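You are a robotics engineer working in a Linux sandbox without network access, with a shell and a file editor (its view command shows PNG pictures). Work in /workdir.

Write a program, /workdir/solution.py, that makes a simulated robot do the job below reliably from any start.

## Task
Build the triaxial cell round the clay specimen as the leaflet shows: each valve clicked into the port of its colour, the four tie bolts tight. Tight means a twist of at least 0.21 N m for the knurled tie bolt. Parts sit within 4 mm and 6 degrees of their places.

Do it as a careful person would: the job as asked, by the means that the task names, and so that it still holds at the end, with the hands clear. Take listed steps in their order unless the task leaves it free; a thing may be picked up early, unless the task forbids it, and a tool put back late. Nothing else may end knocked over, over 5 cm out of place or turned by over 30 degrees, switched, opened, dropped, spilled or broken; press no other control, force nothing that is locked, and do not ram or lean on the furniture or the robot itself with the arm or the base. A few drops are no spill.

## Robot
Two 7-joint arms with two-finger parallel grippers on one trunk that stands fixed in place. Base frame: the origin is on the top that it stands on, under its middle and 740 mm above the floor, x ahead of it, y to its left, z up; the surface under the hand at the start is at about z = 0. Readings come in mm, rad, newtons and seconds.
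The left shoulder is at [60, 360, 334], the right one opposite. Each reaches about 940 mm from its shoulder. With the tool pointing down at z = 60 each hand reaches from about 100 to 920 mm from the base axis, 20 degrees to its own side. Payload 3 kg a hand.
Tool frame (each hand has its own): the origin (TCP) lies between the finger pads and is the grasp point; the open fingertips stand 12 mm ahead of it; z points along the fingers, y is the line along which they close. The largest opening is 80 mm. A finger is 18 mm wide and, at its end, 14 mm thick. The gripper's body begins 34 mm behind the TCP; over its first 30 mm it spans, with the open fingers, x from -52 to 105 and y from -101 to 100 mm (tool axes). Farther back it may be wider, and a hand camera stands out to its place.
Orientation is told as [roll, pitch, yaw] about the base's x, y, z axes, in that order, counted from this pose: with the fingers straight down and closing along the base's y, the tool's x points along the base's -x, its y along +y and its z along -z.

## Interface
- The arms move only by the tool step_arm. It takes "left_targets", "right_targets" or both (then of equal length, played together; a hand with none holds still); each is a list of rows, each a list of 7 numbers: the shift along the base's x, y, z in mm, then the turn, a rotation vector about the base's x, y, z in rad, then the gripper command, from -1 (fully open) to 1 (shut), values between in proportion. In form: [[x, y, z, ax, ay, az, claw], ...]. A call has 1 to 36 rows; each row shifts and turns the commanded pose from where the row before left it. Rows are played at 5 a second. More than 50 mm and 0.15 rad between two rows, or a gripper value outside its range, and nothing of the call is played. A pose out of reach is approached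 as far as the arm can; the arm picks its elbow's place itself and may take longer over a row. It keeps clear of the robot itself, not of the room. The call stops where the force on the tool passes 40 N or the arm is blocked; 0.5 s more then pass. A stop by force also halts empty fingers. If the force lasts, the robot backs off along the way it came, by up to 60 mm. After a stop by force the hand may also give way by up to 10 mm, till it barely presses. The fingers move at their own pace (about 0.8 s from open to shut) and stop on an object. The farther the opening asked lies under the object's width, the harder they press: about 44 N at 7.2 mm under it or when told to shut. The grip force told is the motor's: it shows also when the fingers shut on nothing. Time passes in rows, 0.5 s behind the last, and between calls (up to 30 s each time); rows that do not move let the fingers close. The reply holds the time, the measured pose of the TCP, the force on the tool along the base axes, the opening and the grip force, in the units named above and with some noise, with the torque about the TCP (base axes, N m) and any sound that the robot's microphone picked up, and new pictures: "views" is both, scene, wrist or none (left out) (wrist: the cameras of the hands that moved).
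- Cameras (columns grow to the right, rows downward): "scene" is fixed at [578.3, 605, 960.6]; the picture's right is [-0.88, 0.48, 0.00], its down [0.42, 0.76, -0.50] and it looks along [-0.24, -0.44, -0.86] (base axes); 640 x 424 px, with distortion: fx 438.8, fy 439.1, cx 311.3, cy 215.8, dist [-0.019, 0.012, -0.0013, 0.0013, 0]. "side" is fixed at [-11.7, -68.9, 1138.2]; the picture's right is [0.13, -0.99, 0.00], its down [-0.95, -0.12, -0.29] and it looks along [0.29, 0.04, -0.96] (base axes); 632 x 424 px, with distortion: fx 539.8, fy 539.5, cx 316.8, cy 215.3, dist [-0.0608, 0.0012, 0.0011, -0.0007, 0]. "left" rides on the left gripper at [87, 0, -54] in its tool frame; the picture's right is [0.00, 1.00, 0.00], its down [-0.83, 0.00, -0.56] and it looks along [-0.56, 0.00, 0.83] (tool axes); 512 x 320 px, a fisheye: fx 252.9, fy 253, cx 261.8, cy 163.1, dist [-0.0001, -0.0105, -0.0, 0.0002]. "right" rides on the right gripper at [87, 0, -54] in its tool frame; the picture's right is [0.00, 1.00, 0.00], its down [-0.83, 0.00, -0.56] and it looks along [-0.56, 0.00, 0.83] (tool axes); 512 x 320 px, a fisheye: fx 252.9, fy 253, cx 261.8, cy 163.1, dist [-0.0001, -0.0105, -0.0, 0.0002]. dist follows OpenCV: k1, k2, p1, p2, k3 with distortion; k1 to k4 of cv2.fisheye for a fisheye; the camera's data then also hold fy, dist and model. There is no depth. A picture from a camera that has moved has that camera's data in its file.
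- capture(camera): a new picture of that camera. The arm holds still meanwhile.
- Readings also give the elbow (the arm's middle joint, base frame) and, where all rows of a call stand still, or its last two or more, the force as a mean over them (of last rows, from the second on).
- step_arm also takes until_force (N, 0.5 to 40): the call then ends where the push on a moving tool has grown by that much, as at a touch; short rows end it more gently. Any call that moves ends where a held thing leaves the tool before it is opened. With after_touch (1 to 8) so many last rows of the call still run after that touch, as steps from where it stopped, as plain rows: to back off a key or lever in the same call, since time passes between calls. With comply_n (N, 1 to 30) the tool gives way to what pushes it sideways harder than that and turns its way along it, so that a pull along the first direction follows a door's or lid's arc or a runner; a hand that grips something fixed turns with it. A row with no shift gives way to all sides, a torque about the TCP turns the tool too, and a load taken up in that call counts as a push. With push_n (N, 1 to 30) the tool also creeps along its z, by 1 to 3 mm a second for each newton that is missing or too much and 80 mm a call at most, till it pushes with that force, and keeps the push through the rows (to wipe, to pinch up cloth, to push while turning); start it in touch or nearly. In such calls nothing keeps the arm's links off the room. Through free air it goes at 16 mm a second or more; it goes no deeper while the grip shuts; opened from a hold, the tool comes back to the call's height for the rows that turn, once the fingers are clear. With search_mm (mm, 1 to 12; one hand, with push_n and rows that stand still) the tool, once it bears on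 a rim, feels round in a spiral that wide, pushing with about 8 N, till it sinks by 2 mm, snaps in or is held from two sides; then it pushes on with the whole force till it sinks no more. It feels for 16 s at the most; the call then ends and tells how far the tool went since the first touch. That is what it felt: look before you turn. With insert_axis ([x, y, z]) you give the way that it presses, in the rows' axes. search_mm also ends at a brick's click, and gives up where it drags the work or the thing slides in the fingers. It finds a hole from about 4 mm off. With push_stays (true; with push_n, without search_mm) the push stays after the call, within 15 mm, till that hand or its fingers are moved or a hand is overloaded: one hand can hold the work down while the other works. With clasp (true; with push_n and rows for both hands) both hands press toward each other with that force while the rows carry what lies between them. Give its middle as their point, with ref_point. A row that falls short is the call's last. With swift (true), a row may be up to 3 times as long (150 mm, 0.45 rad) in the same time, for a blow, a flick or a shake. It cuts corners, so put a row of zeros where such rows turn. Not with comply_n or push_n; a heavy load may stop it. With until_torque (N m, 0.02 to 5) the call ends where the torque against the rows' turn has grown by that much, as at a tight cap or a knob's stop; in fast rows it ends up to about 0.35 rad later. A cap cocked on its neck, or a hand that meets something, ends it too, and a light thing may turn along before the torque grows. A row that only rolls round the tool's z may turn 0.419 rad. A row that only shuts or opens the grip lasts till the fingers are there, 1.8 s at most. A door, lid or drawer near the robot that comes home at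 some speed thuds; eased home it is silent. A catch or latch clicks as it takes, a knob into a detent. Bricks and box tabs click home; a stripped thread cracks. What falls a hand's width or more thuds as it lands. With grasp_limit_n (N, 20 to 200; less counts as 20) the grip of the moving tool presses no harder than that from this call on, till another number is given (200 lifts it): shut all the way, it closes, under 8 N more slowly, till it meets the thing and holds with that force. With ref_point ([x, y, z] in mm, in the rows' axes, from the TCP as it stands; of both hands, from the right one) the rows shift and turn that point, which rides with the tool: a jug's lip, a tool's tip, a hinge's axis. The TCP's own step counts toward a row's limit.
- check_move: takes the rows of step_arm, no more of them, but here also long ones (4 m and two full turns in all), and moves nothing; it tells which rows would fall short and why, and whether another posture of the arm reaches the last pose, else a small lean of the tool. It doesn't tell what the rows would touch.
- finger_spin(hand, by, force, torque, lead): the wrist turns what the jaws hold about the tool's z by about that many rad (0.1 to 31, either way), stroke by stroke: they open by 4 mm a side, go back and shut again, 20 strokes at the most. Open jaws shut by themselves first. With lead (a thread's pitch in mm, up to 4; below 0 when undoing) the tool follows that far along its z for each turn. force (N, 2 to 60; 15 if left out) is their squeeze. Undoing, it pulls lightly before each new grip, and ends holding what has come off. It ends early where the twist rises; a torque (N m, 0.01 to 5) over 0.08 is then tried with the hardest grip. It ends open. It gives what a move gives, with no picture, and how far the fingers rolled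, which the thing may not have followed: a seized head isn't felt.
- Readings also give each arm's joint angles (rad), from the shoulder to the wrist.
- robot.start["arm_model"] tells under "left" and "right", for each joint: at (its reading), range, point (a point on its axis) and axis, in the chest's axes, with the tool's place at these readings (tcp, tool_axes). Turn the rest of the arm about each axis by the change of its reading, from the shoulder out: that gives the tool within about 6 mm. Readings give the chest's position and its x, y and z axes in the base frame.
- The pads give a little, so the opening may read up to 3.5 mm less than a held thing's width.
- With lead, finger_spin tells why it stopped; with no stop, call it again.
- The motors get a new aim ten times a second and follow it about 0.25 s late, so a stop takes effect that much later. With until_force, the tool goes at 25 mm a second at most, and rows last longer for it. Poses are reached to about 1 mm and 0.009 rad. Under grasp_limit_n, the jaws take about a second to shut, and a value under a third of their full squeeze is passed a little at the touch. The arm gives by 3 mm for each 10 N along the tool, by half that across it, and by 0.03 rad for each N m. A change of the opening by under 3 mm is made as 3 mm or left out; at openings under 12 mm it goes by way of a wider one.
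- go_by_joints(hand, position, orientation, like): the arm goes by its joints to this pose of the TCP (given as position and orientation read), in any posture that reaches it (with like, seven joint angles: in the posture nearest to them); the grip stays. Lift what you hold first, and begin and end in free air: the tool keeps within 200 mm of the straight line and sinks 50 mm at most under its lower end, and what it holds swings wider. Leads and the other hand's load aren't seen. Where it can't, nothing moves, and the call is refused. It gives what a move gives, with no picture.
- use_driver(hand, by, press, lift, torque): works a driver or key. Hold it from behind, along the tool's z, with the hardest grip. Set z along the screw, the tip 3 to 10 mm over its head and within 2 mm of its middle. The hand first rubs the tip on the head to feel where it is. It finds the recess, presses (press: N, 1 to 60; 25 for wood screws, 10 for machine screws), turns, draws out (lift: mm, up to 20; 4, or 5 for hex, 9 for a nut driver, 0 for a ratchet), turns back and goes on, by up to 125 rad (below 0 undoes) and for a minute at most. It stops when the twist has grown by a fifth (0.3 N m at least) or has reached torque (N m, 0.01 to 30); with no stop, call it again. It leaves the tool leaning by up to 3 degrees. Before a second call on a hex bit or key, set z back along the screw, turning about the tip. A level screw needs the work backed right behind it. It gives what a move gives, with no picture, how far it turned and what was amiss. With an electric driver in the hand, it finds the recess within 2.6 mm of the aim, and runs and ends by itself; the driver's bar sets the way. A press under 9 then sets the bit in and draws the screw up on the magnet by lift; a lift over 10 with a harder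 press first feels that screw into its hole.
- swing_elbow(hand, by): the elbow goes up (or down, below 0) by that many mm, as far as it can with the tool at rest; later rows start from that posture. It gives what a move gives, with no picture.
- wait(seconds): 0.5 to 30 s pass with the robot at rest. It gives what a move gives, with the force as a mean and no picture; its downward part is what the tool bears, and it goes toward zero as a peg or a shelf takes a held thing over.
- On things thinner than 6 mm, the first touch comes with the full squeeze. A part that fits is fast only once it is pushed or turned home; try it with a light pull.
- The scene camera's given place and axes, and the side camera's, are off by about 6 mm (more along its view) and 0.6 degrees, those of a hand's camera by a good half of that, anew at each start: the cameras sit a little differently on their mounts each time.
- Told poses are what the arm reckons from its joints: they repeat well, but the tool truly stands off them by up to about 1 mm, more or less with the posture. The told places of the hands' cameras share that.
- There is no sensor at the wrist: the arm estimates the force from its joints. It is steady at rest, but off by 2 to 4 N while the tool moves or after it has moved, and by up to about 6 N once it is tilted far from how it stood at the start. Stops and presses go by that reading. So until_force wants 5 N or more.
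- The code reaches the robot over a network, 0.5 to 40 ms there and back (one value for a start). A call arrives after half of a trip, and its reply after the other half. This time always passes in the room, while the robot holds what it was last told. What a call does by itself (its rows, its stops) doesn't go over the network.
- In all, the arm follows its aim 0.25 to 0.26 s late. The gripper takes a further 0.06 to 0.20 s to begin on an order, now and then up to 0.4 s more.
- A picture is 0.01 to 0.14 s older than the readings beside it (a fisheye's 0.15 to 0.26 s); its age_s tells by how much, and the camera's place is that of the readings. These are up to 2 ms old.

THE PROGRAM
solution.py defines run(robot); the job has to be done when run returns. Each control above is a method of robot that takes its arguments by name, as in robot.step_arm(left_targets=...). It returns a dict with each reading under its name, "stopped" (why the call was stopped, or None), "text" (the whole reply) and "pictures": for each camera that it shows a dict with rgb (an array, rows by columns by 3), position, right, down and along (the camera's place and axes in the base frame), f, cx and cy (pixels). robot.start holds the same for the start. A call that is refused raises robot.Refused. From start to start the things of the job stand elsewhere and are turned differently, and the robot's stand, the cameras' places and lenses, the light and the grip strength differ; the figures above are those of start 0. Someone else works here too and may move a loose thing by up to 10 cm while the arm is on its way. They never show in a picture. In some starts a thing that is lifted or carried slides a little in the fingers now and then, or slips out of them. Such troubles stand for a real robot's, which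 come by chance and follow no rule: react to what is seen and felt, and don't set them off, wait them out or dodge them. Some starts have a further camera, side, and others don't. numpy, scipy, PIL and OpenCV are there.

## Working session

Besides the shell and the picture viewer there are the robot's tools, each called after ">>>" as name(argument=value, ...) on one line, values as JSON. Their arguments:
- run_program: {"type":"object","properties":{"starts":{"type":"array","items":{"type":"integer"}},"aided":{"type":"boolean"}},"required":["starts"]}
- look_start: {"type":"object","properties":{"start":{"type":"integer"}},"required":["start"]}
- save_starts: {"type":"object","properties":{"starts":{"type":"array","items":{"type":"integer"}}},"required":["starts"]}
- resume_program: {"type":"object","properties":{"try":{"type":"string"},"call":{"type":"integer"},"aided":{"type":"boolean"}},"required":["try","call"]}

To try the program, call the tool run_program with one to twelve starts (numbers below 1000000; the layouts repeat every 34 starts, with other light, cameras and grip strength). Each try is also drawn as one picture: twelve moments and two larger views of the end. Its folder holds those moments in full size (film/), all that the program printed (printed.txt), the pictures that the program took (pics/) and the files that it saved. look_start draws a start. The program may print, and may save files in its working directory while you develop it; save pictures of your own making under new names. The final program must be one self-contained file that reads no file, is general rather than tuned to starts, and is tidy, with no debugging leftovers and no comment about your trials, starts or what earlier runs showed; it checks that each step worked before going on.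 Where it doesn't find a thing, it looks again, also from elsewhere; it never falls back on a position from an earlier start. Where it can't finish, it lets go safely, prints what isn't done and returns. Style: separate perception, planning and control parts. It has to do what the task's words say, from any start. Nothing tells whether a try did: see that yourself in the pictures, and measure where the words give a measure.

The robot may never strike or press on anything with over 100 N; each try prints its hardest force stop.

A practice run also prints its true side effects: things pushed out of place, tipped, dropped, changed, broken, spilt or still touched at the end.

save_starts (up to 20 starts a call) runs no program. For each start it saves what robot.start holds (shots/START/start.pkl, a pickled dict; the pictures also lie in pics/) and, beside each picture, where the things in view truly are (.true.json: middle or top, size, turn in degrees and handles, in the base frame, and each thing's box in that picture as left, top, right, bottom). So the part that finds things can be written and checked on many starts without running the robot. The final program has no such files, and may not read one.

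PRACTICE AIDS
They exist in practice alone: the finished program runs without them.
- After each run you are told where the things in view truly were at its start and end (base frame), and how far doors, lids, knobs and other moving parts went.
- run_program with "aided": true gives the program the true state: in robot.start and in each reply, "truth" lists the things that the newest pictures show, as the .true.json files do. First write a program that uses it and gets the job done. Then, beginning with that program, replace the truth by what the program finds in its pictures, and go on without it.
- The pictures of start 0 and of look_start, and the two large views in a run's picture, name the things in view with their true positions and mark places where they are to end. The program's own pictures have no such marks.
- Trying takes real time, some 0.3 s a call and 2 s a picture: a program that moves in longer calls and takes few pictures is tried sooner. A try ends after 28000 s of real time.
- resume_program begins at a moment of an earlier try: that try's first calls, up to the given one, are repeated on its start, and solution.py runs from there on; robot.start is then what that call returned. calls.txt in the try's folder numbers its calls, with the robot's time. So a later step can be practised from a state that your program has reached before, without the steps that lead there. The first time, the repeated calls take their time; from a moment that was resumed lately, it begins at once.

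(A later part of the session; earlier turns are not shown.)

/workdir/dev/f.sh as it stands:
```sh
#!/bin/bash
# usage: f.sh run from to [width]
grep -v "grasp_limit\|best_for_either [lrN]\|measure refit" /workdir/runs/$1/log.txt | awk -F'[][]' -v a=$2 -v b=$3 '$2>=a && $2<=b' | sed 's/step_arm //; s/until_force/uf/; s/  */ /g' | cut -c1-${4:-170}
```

```bash
cd /workdir; grep -c SWING runs/061*/log.txt; dev/f.sh 061_start51 1855 1890 210; echo; grep -n "rake_out" -A6 runs/061_start78/log.txt | cut -c1-200; dev/f.sh 061_start78 1780 1840
```

```text
runs/061_start106/log.txt:0
runs/061_start107/log.txt:0
runs/061_start43/log.txt:0
runs/061_start49/log.txt:0
runs/061_start50/log.txt:0
runs/061_start51/log.txt:56
runs/061_start52/log.txt:0
runs/061_start69/log.txt:35
runs/061_start70/log.txt:50
runs/061_start78/log.txt:0
[1855.0] held piston #122 q0.92 n80 moved [-0.03 -0.12 -0.05 0.06 0. 0. ] err [-0.4 -0.1 -0.7] tilt 0.2/0 before err [-0.3 -0.1 -0.8] tilt 0.3/0
[1855.0] around plate #122 q0.88 n154 moved [0.1 0.7 0. ] err [-0.4 0.9 0. ] tilt 0.0/0 yaw -0.3
[1857.0] held piston #123 q0.94 n80 moved [-0.03 -0.02 -0.04 0.01 0. -0. ] err [-0.4 0.5 -0.3] tilt 0.1/0 before err [-0.4 0.6 -0.4] tilt 0.1/0
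[1857.0] around plate #123 q0.89 n159 moved [ 0.2 -0.3 0. ] err [-0.2 0.7 0. ] tilt 0.0/0 yaw -0.1
[1861.0] {'uf': 7} L p=[385.6, 127.0, 312.6] F=[-1.8, 0.0, -1.1] Tz=0.03 w=11.8 g=44.3 @ 12 (left hand): touch
[1861.0] lower short -0.2 end off [-0.2 0.5 -0.2] end [385.6 127.2 206.8]
[1861.7] gauge 0.3 held [ -0.01 -0.14 106.1 ]
[1866.2] {'uf': 6.0} L p=[375.7, 126.2, 307.1] F=[-2.1, -1.0, -0.8] Tz=-0.2 w=11.8 g=43.9 
[1866.2] lower short 0.5 end off [ 0.1 -0.2 0.5] end [374.9 126.5 201. ]
[1866.2] dab in at [ 0.11 -0.22 -0. ]
[1873.7] {'uf': 6} L p=[375.3, 126.3, 254.3] F=[-2.2, -1.6, 0.5] Tz=0.01 w=11.8 g=43.6 @ 10 (left hand): touch
[1873.7] lower short -0.3 end off [-0.2 0. -0.3] end [374.5 126.7 148.2]
[1873.7] SWING L p=[375.3, 126.3, 254.3] F=[-2.2, -1.6, 0.5] Tz=0.01 w=11.8 g=43.6 [('op cap', [374.0, 126.0, 143.0], 0), (' plate', [375.0, 126.0, 184.0], 0), ('piston', [375.0, 126.0, 206.0], 1)]
[1876.8] {'uf': 6} L p=[372.9, 126.9, 258.8] F=[2.2, -0.9, -3.9] Tz=-0.17 w=11.8 g=43.4 @ 8 (left hand): touch
[1876.8] lower short 4.3 end off [0.1 0.4 4.2] end [376.4 127.1 152.8]
[1876.8] SWING L p=[372.9, 126.9, 258.8] F=[2.2, -0.9, -3.9] Tz=-0.17 w=11.8 g=43.4 [('op cap', [374.0, 126.0, 143.0], 0), (' plate', [375.0, 126.0, 184.0], 0), ('piston', [374.0, 127.0, 211.0], 1)]
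[1879.2] {'uf': 6} L p=[374.9, 124.8, 262.0] F=[-3.0, 4.6, -1.9] Tz=-0.02 w=11.8 g=44.2 @ 4 (left hand): touch
[1879.2] lower short 7.5 end off [-0.2 0.6 7.4] end [373.8 128.6 156. ]
[1879.2] SWING L p=[374.9, 124.8, 262.0] F=[-3.0, 4.6, -1.9] Tz=-0.02 w=11.8 g=44.2 [('op cap', [374.0, 126.0, 143.0], 0), (' plate', [375.0, 126.0, 184.0], 0), ('piston', [375.0, 126.0, 214.0], 1)]
[1881.3] {'uf': 6} L p=[376.1, 128.1, 262.2] F=[-2.3, -0.1, -2.6] Tz=0.01 w=11.8 g=44.3 @ 3 (left hand): touch
[1881.3] lower short 7.7 end off [-0.6 0.2 7.6] end [373.4 125.5 156.2]
[1881.3] SWING L p=[376.1, 128.1, 262.2] F=[-2.3, -0.1, -2.6] Tz=0.01 w=11.8 g=44.3 [('op cap', [374.0, 126.0, 143.0], 0), (' plate', [375.0, 126.0, 184.0], 0), ('piston', [375.0, 127.0, 214.0], 1)]
[1883.4] {'uf': 6} L p=[373.9, 124.8, 262.2] F=[-1.2, 4.0, -3.2] Tz=0.07 w=11.8 g=44.3 @ 4 (left hand): touch
[1883.4] lower short 7.7 end off [-0.1 -0.4 7.6] end [375.5 127.7 156.2]
[1883.4] SWING L p=[373.9, 124.8, 262.2] F=[-1.2, 4.0, -3.2] Tz=0.07 w=11.8 g=44.3 [('op cap', [374.0, 126.0, 143.0], 0), (' plate', [375.0, 126.0, 184.0], 0), ('piston', [374.0, 126.0, 214.0], 2)]
[1885.5] {'uf': 6} L p=[376.7, 125.8, 262.1] F=[-6.9, 1.2, -3.0] Tz=0.03 w=11.8 g=43.9 @ 3 (left hand): touch
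[1885.5] lower short 7.6 end off [0.3 0. 7.5] end [373.4 126.7 156.1]
[1885.5] SWING L p=[376.7, 125.8, 262.1] F=[-6.9, 1.2, -3.0] Tz=0.03 w=11.8 g=43.9 [('op cap', [374.0, 126.0, 143.0], 0), (' plate', [375.0, 126.0, 184.0], 0), ('piston', [375.0, 126.0, 214.0], 2)]
[1888.0] {'uf': 6} L p=[374.2, 128.3, 260.1] F=[-0.6, 0.1, -1.0] Tz=-0.07 w=11.8 g=43.8 @ 6 (left hand): touch
[1888.0] lower short 5.6 end off [-0.2 -0.8 5.5] end [375.4 124.5 154.1]
[1888.0] SWING L p=[374.2, 128.3, 260.1] F=[-0.6, 0.1, -1.0] Tz=-0.07 w=11.8 g=43.8 [('op cap', [374.0, 126.0, 143.0], 0), (' plate', [375.0, 126.0, 184.0], 0), ('piston', [374.0, 127.0, 212.0], 1)]
[1888.0] >> Trouble: the piston does not reach the cap's recess.
[1888.0] == recover

535:[1740.5] == rake_out anvil piston
536-[1759.9]    around piston #108 q0.54 n71 moved [0.2 0.8 0. ] err [-0.1  1.4 -0.5] tilt 0.0/0
537-[1759.9]    reach_for piston grasps left cost 3.5 own 2.4 park -0.5 able ['left', 'right']
538-[1764.6]     step_arm {'until_force': 9} L p=[235.8, -325.7, 111.6] F=[0.0, 0.6, 2.0] Tz=0.04 w=28.1 g=0.1 
539-[1765.7]     step_arm {'grasp_limit_n': 200} L p=[235.8, -325.7, 111.5] F=[0.0, 0.5, 2.0] Tz=0.04 w=12.0 g=42.5 
540-[1773.6]    held piston #109 q0.88 n89 moved [-0.02  0.49 -0.01 -0.15 -0.    0.05] err [ 0.7  0.3 -0.4] tilt 0.1/0 before err [ 0.6  0.6 -0.4] tilt 0.2/0
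541-[1773.6]    around plate #109 q0.90 n135 moved [ 0.8 -0.5  0. ] err [-0.2  0.2  0. ] tilt 0.0/0 yaw -0.8
[1780.4] gauge 0.2 held [ 31.24 0.54 101.08]
[1783.7] {'uf': 6.0} L p=[240.3, 40.6, 307.1] F=[0.4, 0.7, 0.9] Tz=0.01 w=12.0 g=41.9 @ 8 (left hand): touch
[1783.7] lower short 0.8 end off [ 0.7 -0.5 0.8] end [240.5 40.6 201.3]
[1783.7] dab in at [ 0.71 -0.53 -0. ]
[1791.8] {'uf': 6} L p=[240.1, 40.6, 254.0] F=[1.7, 0.6, 1.7] Tz=0.08 w=12.0 g=41.8 @ 14 (left hand): touch
[1791.8] lower short -0.3 end off [-0.1 -0.3 -0.3] end [239.8 40.3 148.2]
[1794.5] == fit_anvil anvil
[1794.5] >> Trouble: no hand has room at the anvil.
[1794.5] == recover
[1798.5] == seek anvil
[1815.7] around anvil #111 q0.98 n90 moved [-0.1 -0.1 0. ] err [ 0.4 -0.4 0. ] tilt 180.0/0
[1815.7] find anvil [ 171.41 -359.41 22. ] err [ 0.4 -0.4 0. ] tilt 180.0/0
[1835.3] around anvil #114 q1.00 n126 moved [0. 0. 0.] err [ 0.7 -0.4 0. ] tilt 180.0/0
[1835.3] find anvil [ 171.67 -359.36 22. ] err [ 0.7 -0.4 0. ] tilt 180.0/0
[1835.3] measure confirmed anvil #114 q0.99 n126 moved [ 0. -0. 0.] err [ 0.7 -0.4 0. ] tilt 180.0/0
[1835.3] measure confirmed anvil #114 q1.00 n123 moved [-0.1 0. -3.9] err [ 0.6 -0.4 -3.9] tilt 179.7/0
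[1835.3] measure confirmed anvil #114 q0.99 n126 moved [0.3 0. 0. ] err [ 0.7 -0.4 0. ] tilt 180.0/0
[1835.3] measure confirmed anvil #114 q1.00 n123 moved [ 0.1 0.1 -3.9] err [ 0.5 -0.4 -3.9] tilt 179.7/0
[1835.3] == fit_anvil anvil
[1835.3] >> Trouble: no hand has room at the anvil.
[1835.3] == recover
[1840.0] == seek anvil
```

```bash
cd /workdir; dev/f.sh 061_start106 380 610 200 | grep -v "uf'"; echo; dev/f.sh 061_start107 775 1405 190 | grep -v "uf'\|measure confirmed"
```

```text
[ 395.4] around valve red #41 q0.71 n117 moved [1.5 2.2 0. ] err [0.4 0.1 0.2] tilt 85.0/85
[ 395.4] reach_for valve red shoves right cost 29.8 own 22.0 park -0.5 able ['right']
[ 403.1] == seek valve red
[ 424.5] refused go_by_joints was refused: it found no way there; nothing moved
[ 424.5] refused go_by_joints was refused: it found no way there; nothing moved
[ 424.5] refused go_by_joints was refused: it found no way there; nothing moved
[ 426.5] refused go_by_joints was refused: it found no way there; nothing moved
[ 428.2] refused go_by_joints was refused: it found no way there; nothing moved
[ 429.1] refused go_by_joints was refused: it found no way there; nothing moved
[ 452.8] around valve red #42 q0.78 n205 moved [0. 0. 0.] err [-0.8 2.2 0.2] tilt 85.0/85
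[ 452.8] find valve red [ 184.21 -265.46 7.17] err [-0.8 2.2 0.2] tilt 85.0/85
[ 473.7] around valve red #45 q0.72 n216 moved [-0.6 4.3 0. ] err [-1. 1.8 0.2] tilt 85.0/85
[ 473.7] find valve red [ 183.93 -265.68 7.17] err [-1. 1.8 0.2] tilt 85.0/85
[ 473.7] measure confirmed valve red #45 q0.73 n216 moved [0. 0. 0.] err [-1. 1.8 0.2] tilt 85.0/85
[ 473.7] measure confirmed valve red #45 q0.78 n231 moved [ 0.6 -0. -2. ] err [-0.5 1.8 -3.7] tilt 89.6/85
[ 473.7] measure confirmed valve red #45 q0.72 n216 moved [-0.3 -0.2 0. ] err [-1. 1.8 0.2] tilt 85.0/85
[ 473.7] measure confirmed valve red #45 q0.77 n231 moved [ 0.3 -0.2 -1.5] err [-0.5 1.8 -3.1] tilt 89.5/85
[ 473.7] >> Trouble: no hand has room at the valve red.
[ 473.7] == recover
[ 481.6] == seek valve red
[ 487.3] refused go_by_joints was refused: it found no way there; nothing moved
[ 487.3] refused go_by_joints was refused: it found no way there; nothing moved
[ 487.3] refused go_by_joints was refused: it found no way there; nothing moved
[ 489.4] refused go_by_joints was refused: it found no way there; nothing moved
[ 491.1] refused go_by_joints was refused: it found no way there; nothing moved
[ 492.8] refused go_by_joints was refused: it found no way there; nothing moved
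[ 492.8] refused go_by_joints was refused: it found no way there; nothing moved
[ 492.8] refused go_by_joints was refused: it found no way there; nothing moved
[ 493.9] refused go_by_joints was refused: it found no way there; nothing moved
[ 493.9] refused go_by_joints was refused: it found no way there; nothing moved
[ 494.7] refused go_by_joints was refused: it found no way there; nothing moved
[ 518.4] around valve red #48 q0.77 n207 moved [-0. -0. 0.] err [-0.7 2. 0.2] tilt 85.0/85
[ 518.4] find valve red [ 184.27 -265.62 7.17] err [-0.7 2. 0.2] tilt 85.0/85
[ 540.7] around valve red #51 q0.74 n216 moved [ 0. -0. 0.] err [-0.9 1.9 0.2] tilt 85.0/85
[ 540.7] find valve red [ 184.05 -265.59 7.17] err [-0.9 1.9 0.2] tilt 85.0/85
[ 540.7] measure confirmed valve red #51 q0.75 n216 moved [0. 0. 0.] err [-0.9 1.9 0.2] tilt 85.0/85
[ 540.7] measure confirmed valve red #51 q0.79 n233 moved [ 0.6 -0.1 -2.3] err [-0.5 1.9 -3.9] tilt 89.3/85
[ 540.7] measure confirmed valve red #51 q0.75 n216 moved [-0.2 0. 0. ] err [-0.9 1.9 0.2] tilt 85.0/85
[ 540.7] measure confirmed valve red #51 q0.79 n231 moved [ 0.3 -0. -2.4] err [-0.5 1.9 -3.9] tilt 89.3/85
[ 540.7] == fit_valve valve red
[ 540.7] >> Trouble: no hand has room at the valve red.
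[ 540.7] == recover
[ 548.2] == seek valve red
[ 552.4] refused go_by_joints was refused: it found no way there; nothing moved
[ 552.4] refused go_by_joints was refused: it found no way there; nothing moved
[ 552.4] refused go_by_joints was refused: it found no way there; nothing moved
[ 553.8] refused go_by_joints was refused: it found no way there; nothing moved
[ 554.7] refused go_by_joints was refused: it found no way there; nothing moved
[ 556.4] refused go_by_joints was refused: it found no way there; nothing moved
[ 556.4] refused go_by_joints was refused: it found no way there; nothing moved
[ 556.4] refused go_by_joints was refused: it found no way there; nothing moved
[ 557.5] refused go_by_joints was refused: it found no way there; nothing moved
[ 557.5] refused go_by_joints was refused: it found no way there; nothing moved
[ 558.3] refused go_by_joints was refused: it found no way there; nothing moved
[ 581.3] around valve red #54 q0.79 n207 moved [0. 0.1 0. ] err [-0.7 1.9 0.2] tilt 85.0/85
[ 581.3] find valve red [ 184.31 -265.58 7.17] err [-0.7 1.9 0.2] tilt 85.0/85
[ 602.3] around valve red #57 q0.74 n216 moved [-0. 0. 0.] err [-0.9 1.8 0.2] tilt 85.0/85
[ 602.3] find valve red [ 184.05 -265.57 7.17] err [-0.9 1.8 0.2] tilt 85.0/85
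[ 602.3] measure confirmed valve red #57 q0.74 n216 moved [ 0. -0. 0.] err [-0.9 1.9 0.2] tilt 85.0/85
[ 602.3] measure confirmed valve red #57 q0.77 n237 moved [ 0.5 -0.1 -3.4] err [-0.5 1.8 -4.8] tilt 89.1/85
[ 602.3] measure confirmed valve red #57 q0.74 n216 moved [-0.2 -0. 0. ] err [-0.9 1.9 0.2] tilt 85.0/85
[ 602.3] measure confirmed valve red #57 q0.79 n240 moved [ 0.3 -0.1 -2.9] err [-0.4 1.8 -4.6] tilt 89.5/85
[ 602.3] == fit_valve valve red
[ 602.3] >> Trouble: no hand has room at the valve red.
[ 602.3] == recover
[ 609.5] == fit_valve valve blue

[ 776.0] around cap #77 q0.74 n136 moved [ 0.7 -0.2 0. ] err [-0.2 -0.7 -0.5] tilt 0.0/0
[ 776.0] reach_for cap grasps left cost 0.9 own 0.0 park -0.5 able ['left', 'right']
[ 783.3] {} L p=[548.3, 407.8, 85.7] F=[-1.5, 0.7, -0.9] Tz=-0.12 w=13.9 g=0.1 @ 5 (left hand): the held thing left the tool; the commanded pose is now the measured one
[ 783.3] >> Trouble: the left hand was stopped: stopped in row 5 (left hand): the held thing left the tool; the commanded pose is now the measured one.
[ 783.3] == recover
[ 787.4] == seek cap
[ 805.0] around cap #78 q0.91 n176 moved [-0. 0. 0.] err [ 0.3 -0.5 -0.5] tilt 180.0/0
[ 805.0] find cap [548.26 408.48 21. ] err [ 0.3 -0.5 -0.5] tilt 180.0/0
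[ 827.0] around cap #81 q0.78 n318 moved [ 0. -0. 0.] err [ 0.4 -0.8 -0.5] tilt 0.0/0
[ 827.0] find cap [548.43 408.23 0. ] err [ 0.4 -0.8 -0.5] tilt 0.0/0
[ 827.0] == stack cap
[ 837.8] around cap #84 q0.80 n136 moved [-0. -0.2 0. ] err [ 0.4 -1. -0.5] tilt 0.0/0
[ 837.8] reach_for cap grasps left cost 0.5 own 0.0 park -0.5 able ['left', 'right']
[ 847.2] go_by_joints {} L p=[532.1, 399.3, 236.9] F=[-4.5, -0.1, -2.0] Tz=0.0 w=15.6 g=0.1 heard: thud | stopped (left hand): the held thing left the tool; the commanded pose is now the mea
[ 847.2] >> Trouble: the left arm was stopped on its way: stopped (left hand): the held thing left the tool; the commanded pose is now the measured one.
[ 847.2] == recover
[ 850.4] == seek cap
[ 866.8] around cap #85 q0.39 n45 moved [ 5.6 -5. 0. ] err [153.7 -50.5 0. ] tilt 90.0/90
[ 866.8] find cap [701.77 241.18 19. ] err [153.7 -50.5 0. ] tilt 90.0/90
[ 891.4] find cap None None
[ 891.4] around cap #85 q0.54 n68 moved [-1.9 3.7 0. ] err [-264.2 142.5 8. ] tilt 90.0/90
[ 891.4] find cap [283.6 454.79 27. ] err [-264.2 142.5 8. ] tilt 90.0/90
[ 928.2] around cap #91 q0.65 n316 moved [-0.9 -0.1 0. ] err [-278.5 147.3 0. ] tilt 90.0/90
[ 928.2] find cap [269.93 459.68 19. ] err [-278.5 147.3 0. ] tilt 90.0/90
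[ 928.2] == stack cap
[ 955.8] around cap #94 q0.31 n143 moved [-0.2 -7.4 0. ] err [-278.5 140. 0. ] tilt 90.0/90
[ 955.8] around cap #94 q0.51 n80 moved [-3.6 -0.6 0. ] err [-261.7 67. 0. ] tilt 90.0/90
[ 955.8] find cap [277.96 367.34 19. ] err [-261.7 67. 0. ] tilt 90.0/90
[ 965.4] around cap #95 q0.30 n135 moved [-1.4 -0. 0. ] err [-263. 66.9 0. ] tilt 90.0/90
[ 965.4] around cap #95 q0.53 n47 moved [-0.2 -0. 0. ] err [-329.4 103.1 0. ] tilt 90.0/90
[ 965.4] find cap [231.04 406.59 19. ] err [-329.4 103.1 0. ] tilt 90.0/90
[ 973.0] around cap #96 q0.46 n120 moved [5.3 6.2 0. ] err [-324.1 109.1 0. ] tilt 90.0/90
[ 973.0] around cap #96 q0.44 n202 moved [0.2 0.2 0. ] err [-261. 119. 0.] tilt 90.0/90
[ 973.0] find cap [278.66 419.11 19. ] err [-261. 119. 0.] tilt 90.0/90
[ 979.6] around cap #97 q0.40 n154 moved [-0.5 0.9 0. ] err [-261.5 119.6 0. ] tilt 90.0/90
[ 979.6] around cap #97 q0.49 n62 moved [ 9.1 -7.3 0. ] err [-321.8 140.6 -0. ] tilt 90.0/90
[ 979.6] find cap [238.6 444.11 19. ] err [-321.8 140.6 -0. ] tilt 90.0/90
[ 979.6] >> Trouble: the cap does not keep its place.
[ 979.6] == recover
[ 983.9] == stack cap
[ 990.0] around cap #98 q0.32 n116 moved [0.5 1.2 0. ] err [-321.3 141.8 -0. ] tilt 90.0/90
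[ 990.0] around cap #98 q0.52 n191 moved [-0.2 -0.1 0. ] err [-261.4 120.1 -0. ] tilt 90.0/90
[ 990.0] find cap [278.23 420.55 19. ] err [-261.4 120.1 -0. ] tilt 90.0/90
[ 996.1] around cap #99 q0.36 n153 moved [-0.8 -0.8 0. ] err [-262.2 119.3 -0. ] tilt 90.0/90
[ 996.1] around cap #99 q0.46 n53 moved [0.2 0. 0. ] err [-331.6 147.4 -0. ] tilt 90.0/90
[ 996.1] find cap [228.73 451.31 19. ] err [-331.6 147.4 -0. ] tilt 90.0/90
[1002.5] around cap #100 q0.29 n117 moved [-0.1 0.5 0. ] err [-331.8 148.1 -0. ] tilt 90.0/90
[1002.5] around cap #100 q0.48 n190 moved [0.5 0.1 0. ] err [-261.1 120.3 -0. ] tilt 90.0/90
[1002.5] find cap [278.52 421.04 19. ] err [-261.1 120.3 -0. ] tilt 90.0/90
[1008.8] around cap #101 q0.39 n153 moved [-0.6 -1.2 0. ] err [-261.6 119. -0. ] tilt 90.0/90
[1008.8] around cap #101 q0.45 n56 moved [-0.1 -0.1 0. ] err [-331.7 147.3 -0. ] tilt 90.0/90
[1008.8] find cap [228.65 451.11 19. ] err [-331.7 147.3 -0. ] tilt 90.0/90
[1008.8] >> Trouble: the cap does not keep its place.
[1008.8] == recover
[1013.3] == stack cap
[1013.3] == shove cap
[1026.2] around cap #102 q0.27 n101 moved [-2.1 1.4 0. ] err [-333.7 148.6 -0. ] tilt 90.0/90
[1026.2] around cap #102 q0.43 n109 moved [-0.1 0. 0. ] err [-331.6 102.7 -0. ] tilt 90.0/90
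[1026.2] find cap [228.78 406.28 19. ] err [-331.6 102.7 -0. ] tilt 90.0/90
[1026.2] >> Trouble: no hand has room at the cap.
[1026.2] == recover
[1032.1] == seek cap
[1069.8] around cap #103 q0.56 n152 moved [-0. 0. 0.] err [-267. 112.4 0. ] tilt 90.0/90
[1069.8] find cap [272.64 412.9 19. ] err [-267. 112.4 0. ] tilt 90.0/90
[1110.4] find cap None None
[1110.4] around cap #103 q0.52 n168 moved [-2.9 -1.9 0. ] err [-341.3 100.7 0. ] tilt 90.0/90
[1110.4] find cap [219.21 403.48 19. ] err [-341.3 100.7 0. ] tilt 90.0/90
[1162.8] around cap #109 q0.55 n269 moved [ 0.3 -0.2 0. ] err [-339.5 106.4 8. ] tilt 90.0/90
[1162.8] find cap [220.88 409.67 27. ] err [-339.5 106.4 8. ] tilt 90.0/90
[1162.8] == stack cap
[1162.8] == shove cap
[1195.7] around cap #112 q0.39 n86 moved [-0.3 -1. 0. ] err [-339.9 98.9 -8.3] tilt 88.2/90
[1195.7] around cap #112 q0.44 n153 moved [0.5 0.3 0. ] err [-262.3 118. -8.6] tilt 90.0/90
[1195.7] find cap [277.42 417.85 10.37] err [-262.3 118. -8.6] tilt 90.0/90
[1206.6] around cap #113 q0.42 n131 moved [0.8 3. 0. ] err [-261.4 120.6 -8.6] tilt 90.0/90
[1206.6] around cap #113 q0.44 n125 moved [0.1 0.2 0. ] err [-260.6 114.3 -8.6] tilt 90.0/90
[1206.6] find cap [279.03 414.96 10.37] err [-260.6 114.3 -8.6] tilt 90.0/90
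[1206.6] reach_for cap shoves left cost 4.4 own 2.4 park -0.5 able ['left', 'right']
[1214.5] >> Trouble: the left hand meets something on its way in.
[1214.5] == recover
[1217.9] == stack cap
[1217.9] == shove cap
[1231.3] around cap #114 q0.47 n80 moved [-8.6 -0.9 0. ] err [-269.2 113.7 -8.6] tilt 90.0/90
[1231.3] around cap #114 q0.58 n86 moved [1. 7.3 0. ] err [-339. 109.8 -8.6] tilt 90.0/90
[1231.3] find cap [221.33 413.58 10.37] err [-339. 109.8 -8.6] tilt 90.0/90
[1242.6] around cap #115 q0.37 n85 moved [-1.4 1.2 0. ] err [-340.3 110.3 -8.6] tilt 90.0/90
[1242.6] around cap #115 q0.40 n129 moved [-0.2 0. 0. ] err [-263.3 118.1 -8.6] tilt 90.0/90
[1242.6] find cap [276.33 418.53 10.37] err [-263.3 118.1 -8.6] tilt 90.0/90
[1255.0] around cap #116 q0.46 n78 moved [-5.6 -3.7 0. ] err [-268.9 114.3 -8.6] tilt 90.0/90
[1255.0] around cap #116 q0.51 n77 moved [4.8 0.7 0. ] err [-335.3 103.6 -8.6] tilt 90.0/90
[1255.0] find cap [225.09 407.37 10.37] err [-335.3 103.6 -8.6] tilt 90.0/90
[1255.0] >> Trouble: no hand has room at the cap.
[1255.0] == recover
[1261.9] == seek cap
[1299.2] around cap #117 q0.62 n122 moved [-0.3 -0.3 0. ] err [-266.1 111.9 -8.6] tilt 90.0/90
[1299.2] find cap [273.55 411.93 10.37] err [-266.1 111.9 -8.6] tilt 90.0/90
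[1344.8] around cap #120 q0.45 n267 moved [0. 0. 0.] err [-265.3 114.2 0. ] tilt 90.0/90
[1344.8] find cap [274.34 414.74 19. ] err [-265.3 114.2 0. ] tilt 90.0/90
[1344.8] == stack cap
[1378.8] around cap #123 q0.44 n152 moved [-0.9 4. 0. ] err [-264.8 118. 0.4] tilt 84.7/90
[1378.8] around cap #123 q0.49 n50 moved [-0.2 0. 0. ] err [-332.7 147.1 -0.6] tilt 90.0/90
[1378.8] find cap [227.66 450.98 18.42] err [-332.7 147.1 -0.6] tilt 90.0/90
[1388.7] around cap #124 q0.31 n117 moved [-0.2 0.3 0. ] err [-332.9 147.7 -0.6] tilt 90.0/90
[1388.7] around cap #124 q0.51 n191 moved [-0.1 -0. 0. ] err [-261.7 120. -0.6] tilt 90.0/90
[1388.7] find cap [277.89 420.48 18.42] err [-261.7 120. -0.6] tilt 90.0/90
[1395.1] around cap #125 q0.41 n154 moved [-0.2 -0.6 0. ] err [-261.9 119.2 -0.6] tilt 90.0/90
[1395.1] around cap #125 q0.53 n86 moved [5.8 7.8 0. ] err [-318.4 110.6 -0.6] tilt 90.0/90
[1395.1] find cap [242.01 414.16 18.42] err [-318.4 110.6 -0.6] tilt 90.0/90
[1401.6] around cap #126 q0.55 n119 moved [6.4 0.8 0. ] err [-312. 111.2 -0.6] tilt 90.0/90
[1401.6] >> Trouble: the cap does not keep its place.
[1401.6] >> Stopped: the cap does not keep its place. Not done: cap, chamber, plate, bolt 1, bolt 2, bolt 3, bolt 4, tightening, piston, anvil
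[1401.6] == recover
```

```bash
cd /workdir/dev; python3 sheet.py 061_start107 "[85,86,87,103]" 2 1; cat t_init.py; cat t_anv.py | head -30
```

```text
from t_mc import *
ks=[int(a) for a in sys.argv[1:] if int(a) in L]
for k in ks:
    T=L[k]; out=[]
    for n in ORDER:
        if n not in T: out.append(n+':missing'); continue
        S=scene(T,n); j.things.clear(); j.things.update(S); p=T[n]; j.things[n]=p; j.able=j.arms
        c=j.cost_of(n,p)
        if c>7:
            out.append(f"{n}: d{c:.1f} p{j.cost_of(n,p,pinches,j.arms)+2:.1f} s{j.cost_of(n,p,j.shoves,j.arms)+6:.1f}")
    print(k,out,flush=True)
from off2 import *
from sheet import sheet
def draw(v,name,pose,sc=4,half=55):
    c=v.pixels(middle_of(name,pose)); M=np.array([[sc,0,sc*(half-c[0])],[0,sc,sc*(half-c[1])]])
    im=cv2.warpAffine((255*(v.rgb[:,:,::-1]/255.)**0.55).astype(np.uint8),M,(2*half*sc,2*half*sc),flags=cv2.INTER_CUBIC)
    m=match_edges(v,name,pose,1.5)
    for u,s in zip(v.pixels(pose(m.points)),m.strength):
        q=M@[*u,1]; cv2.circle(im,(int(q[0]),int(q[1])),2,(0,255,0) if s>0.5 else (255,0,255),-1)
    return im
if __name__=='__main__':
  ims=[];tags=[]
  for pat,i in(('060_start66',139),('060_start74',112),('060_start41',124)):
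    r=Run(pat); i=[k for k,s in enumerate(r.S) if any(l[0]=='anvil' for l in s['loads'].values())][0]; v=r.view(i); l=list(r.S[i]['loads'].values())[0]; held=Pose(l[1],l[2])
    for z in(0,3.5) if '66' in pat else (0,):
        f=measure([v],'anvil',v.tool*Pose([0,0,z])*held,vec(1,0.3,1,0.003,0.02,0.003),v.tool); print(pat,z,f.quality,f.seen,held.twist_to(v.tool.inverse()*f.pose).round(2))
        ims.append(draw(v,'anvil',f.pose)); tags.append(f'{pat} {z}')
  sheet(ims,2,tags=tags)
```

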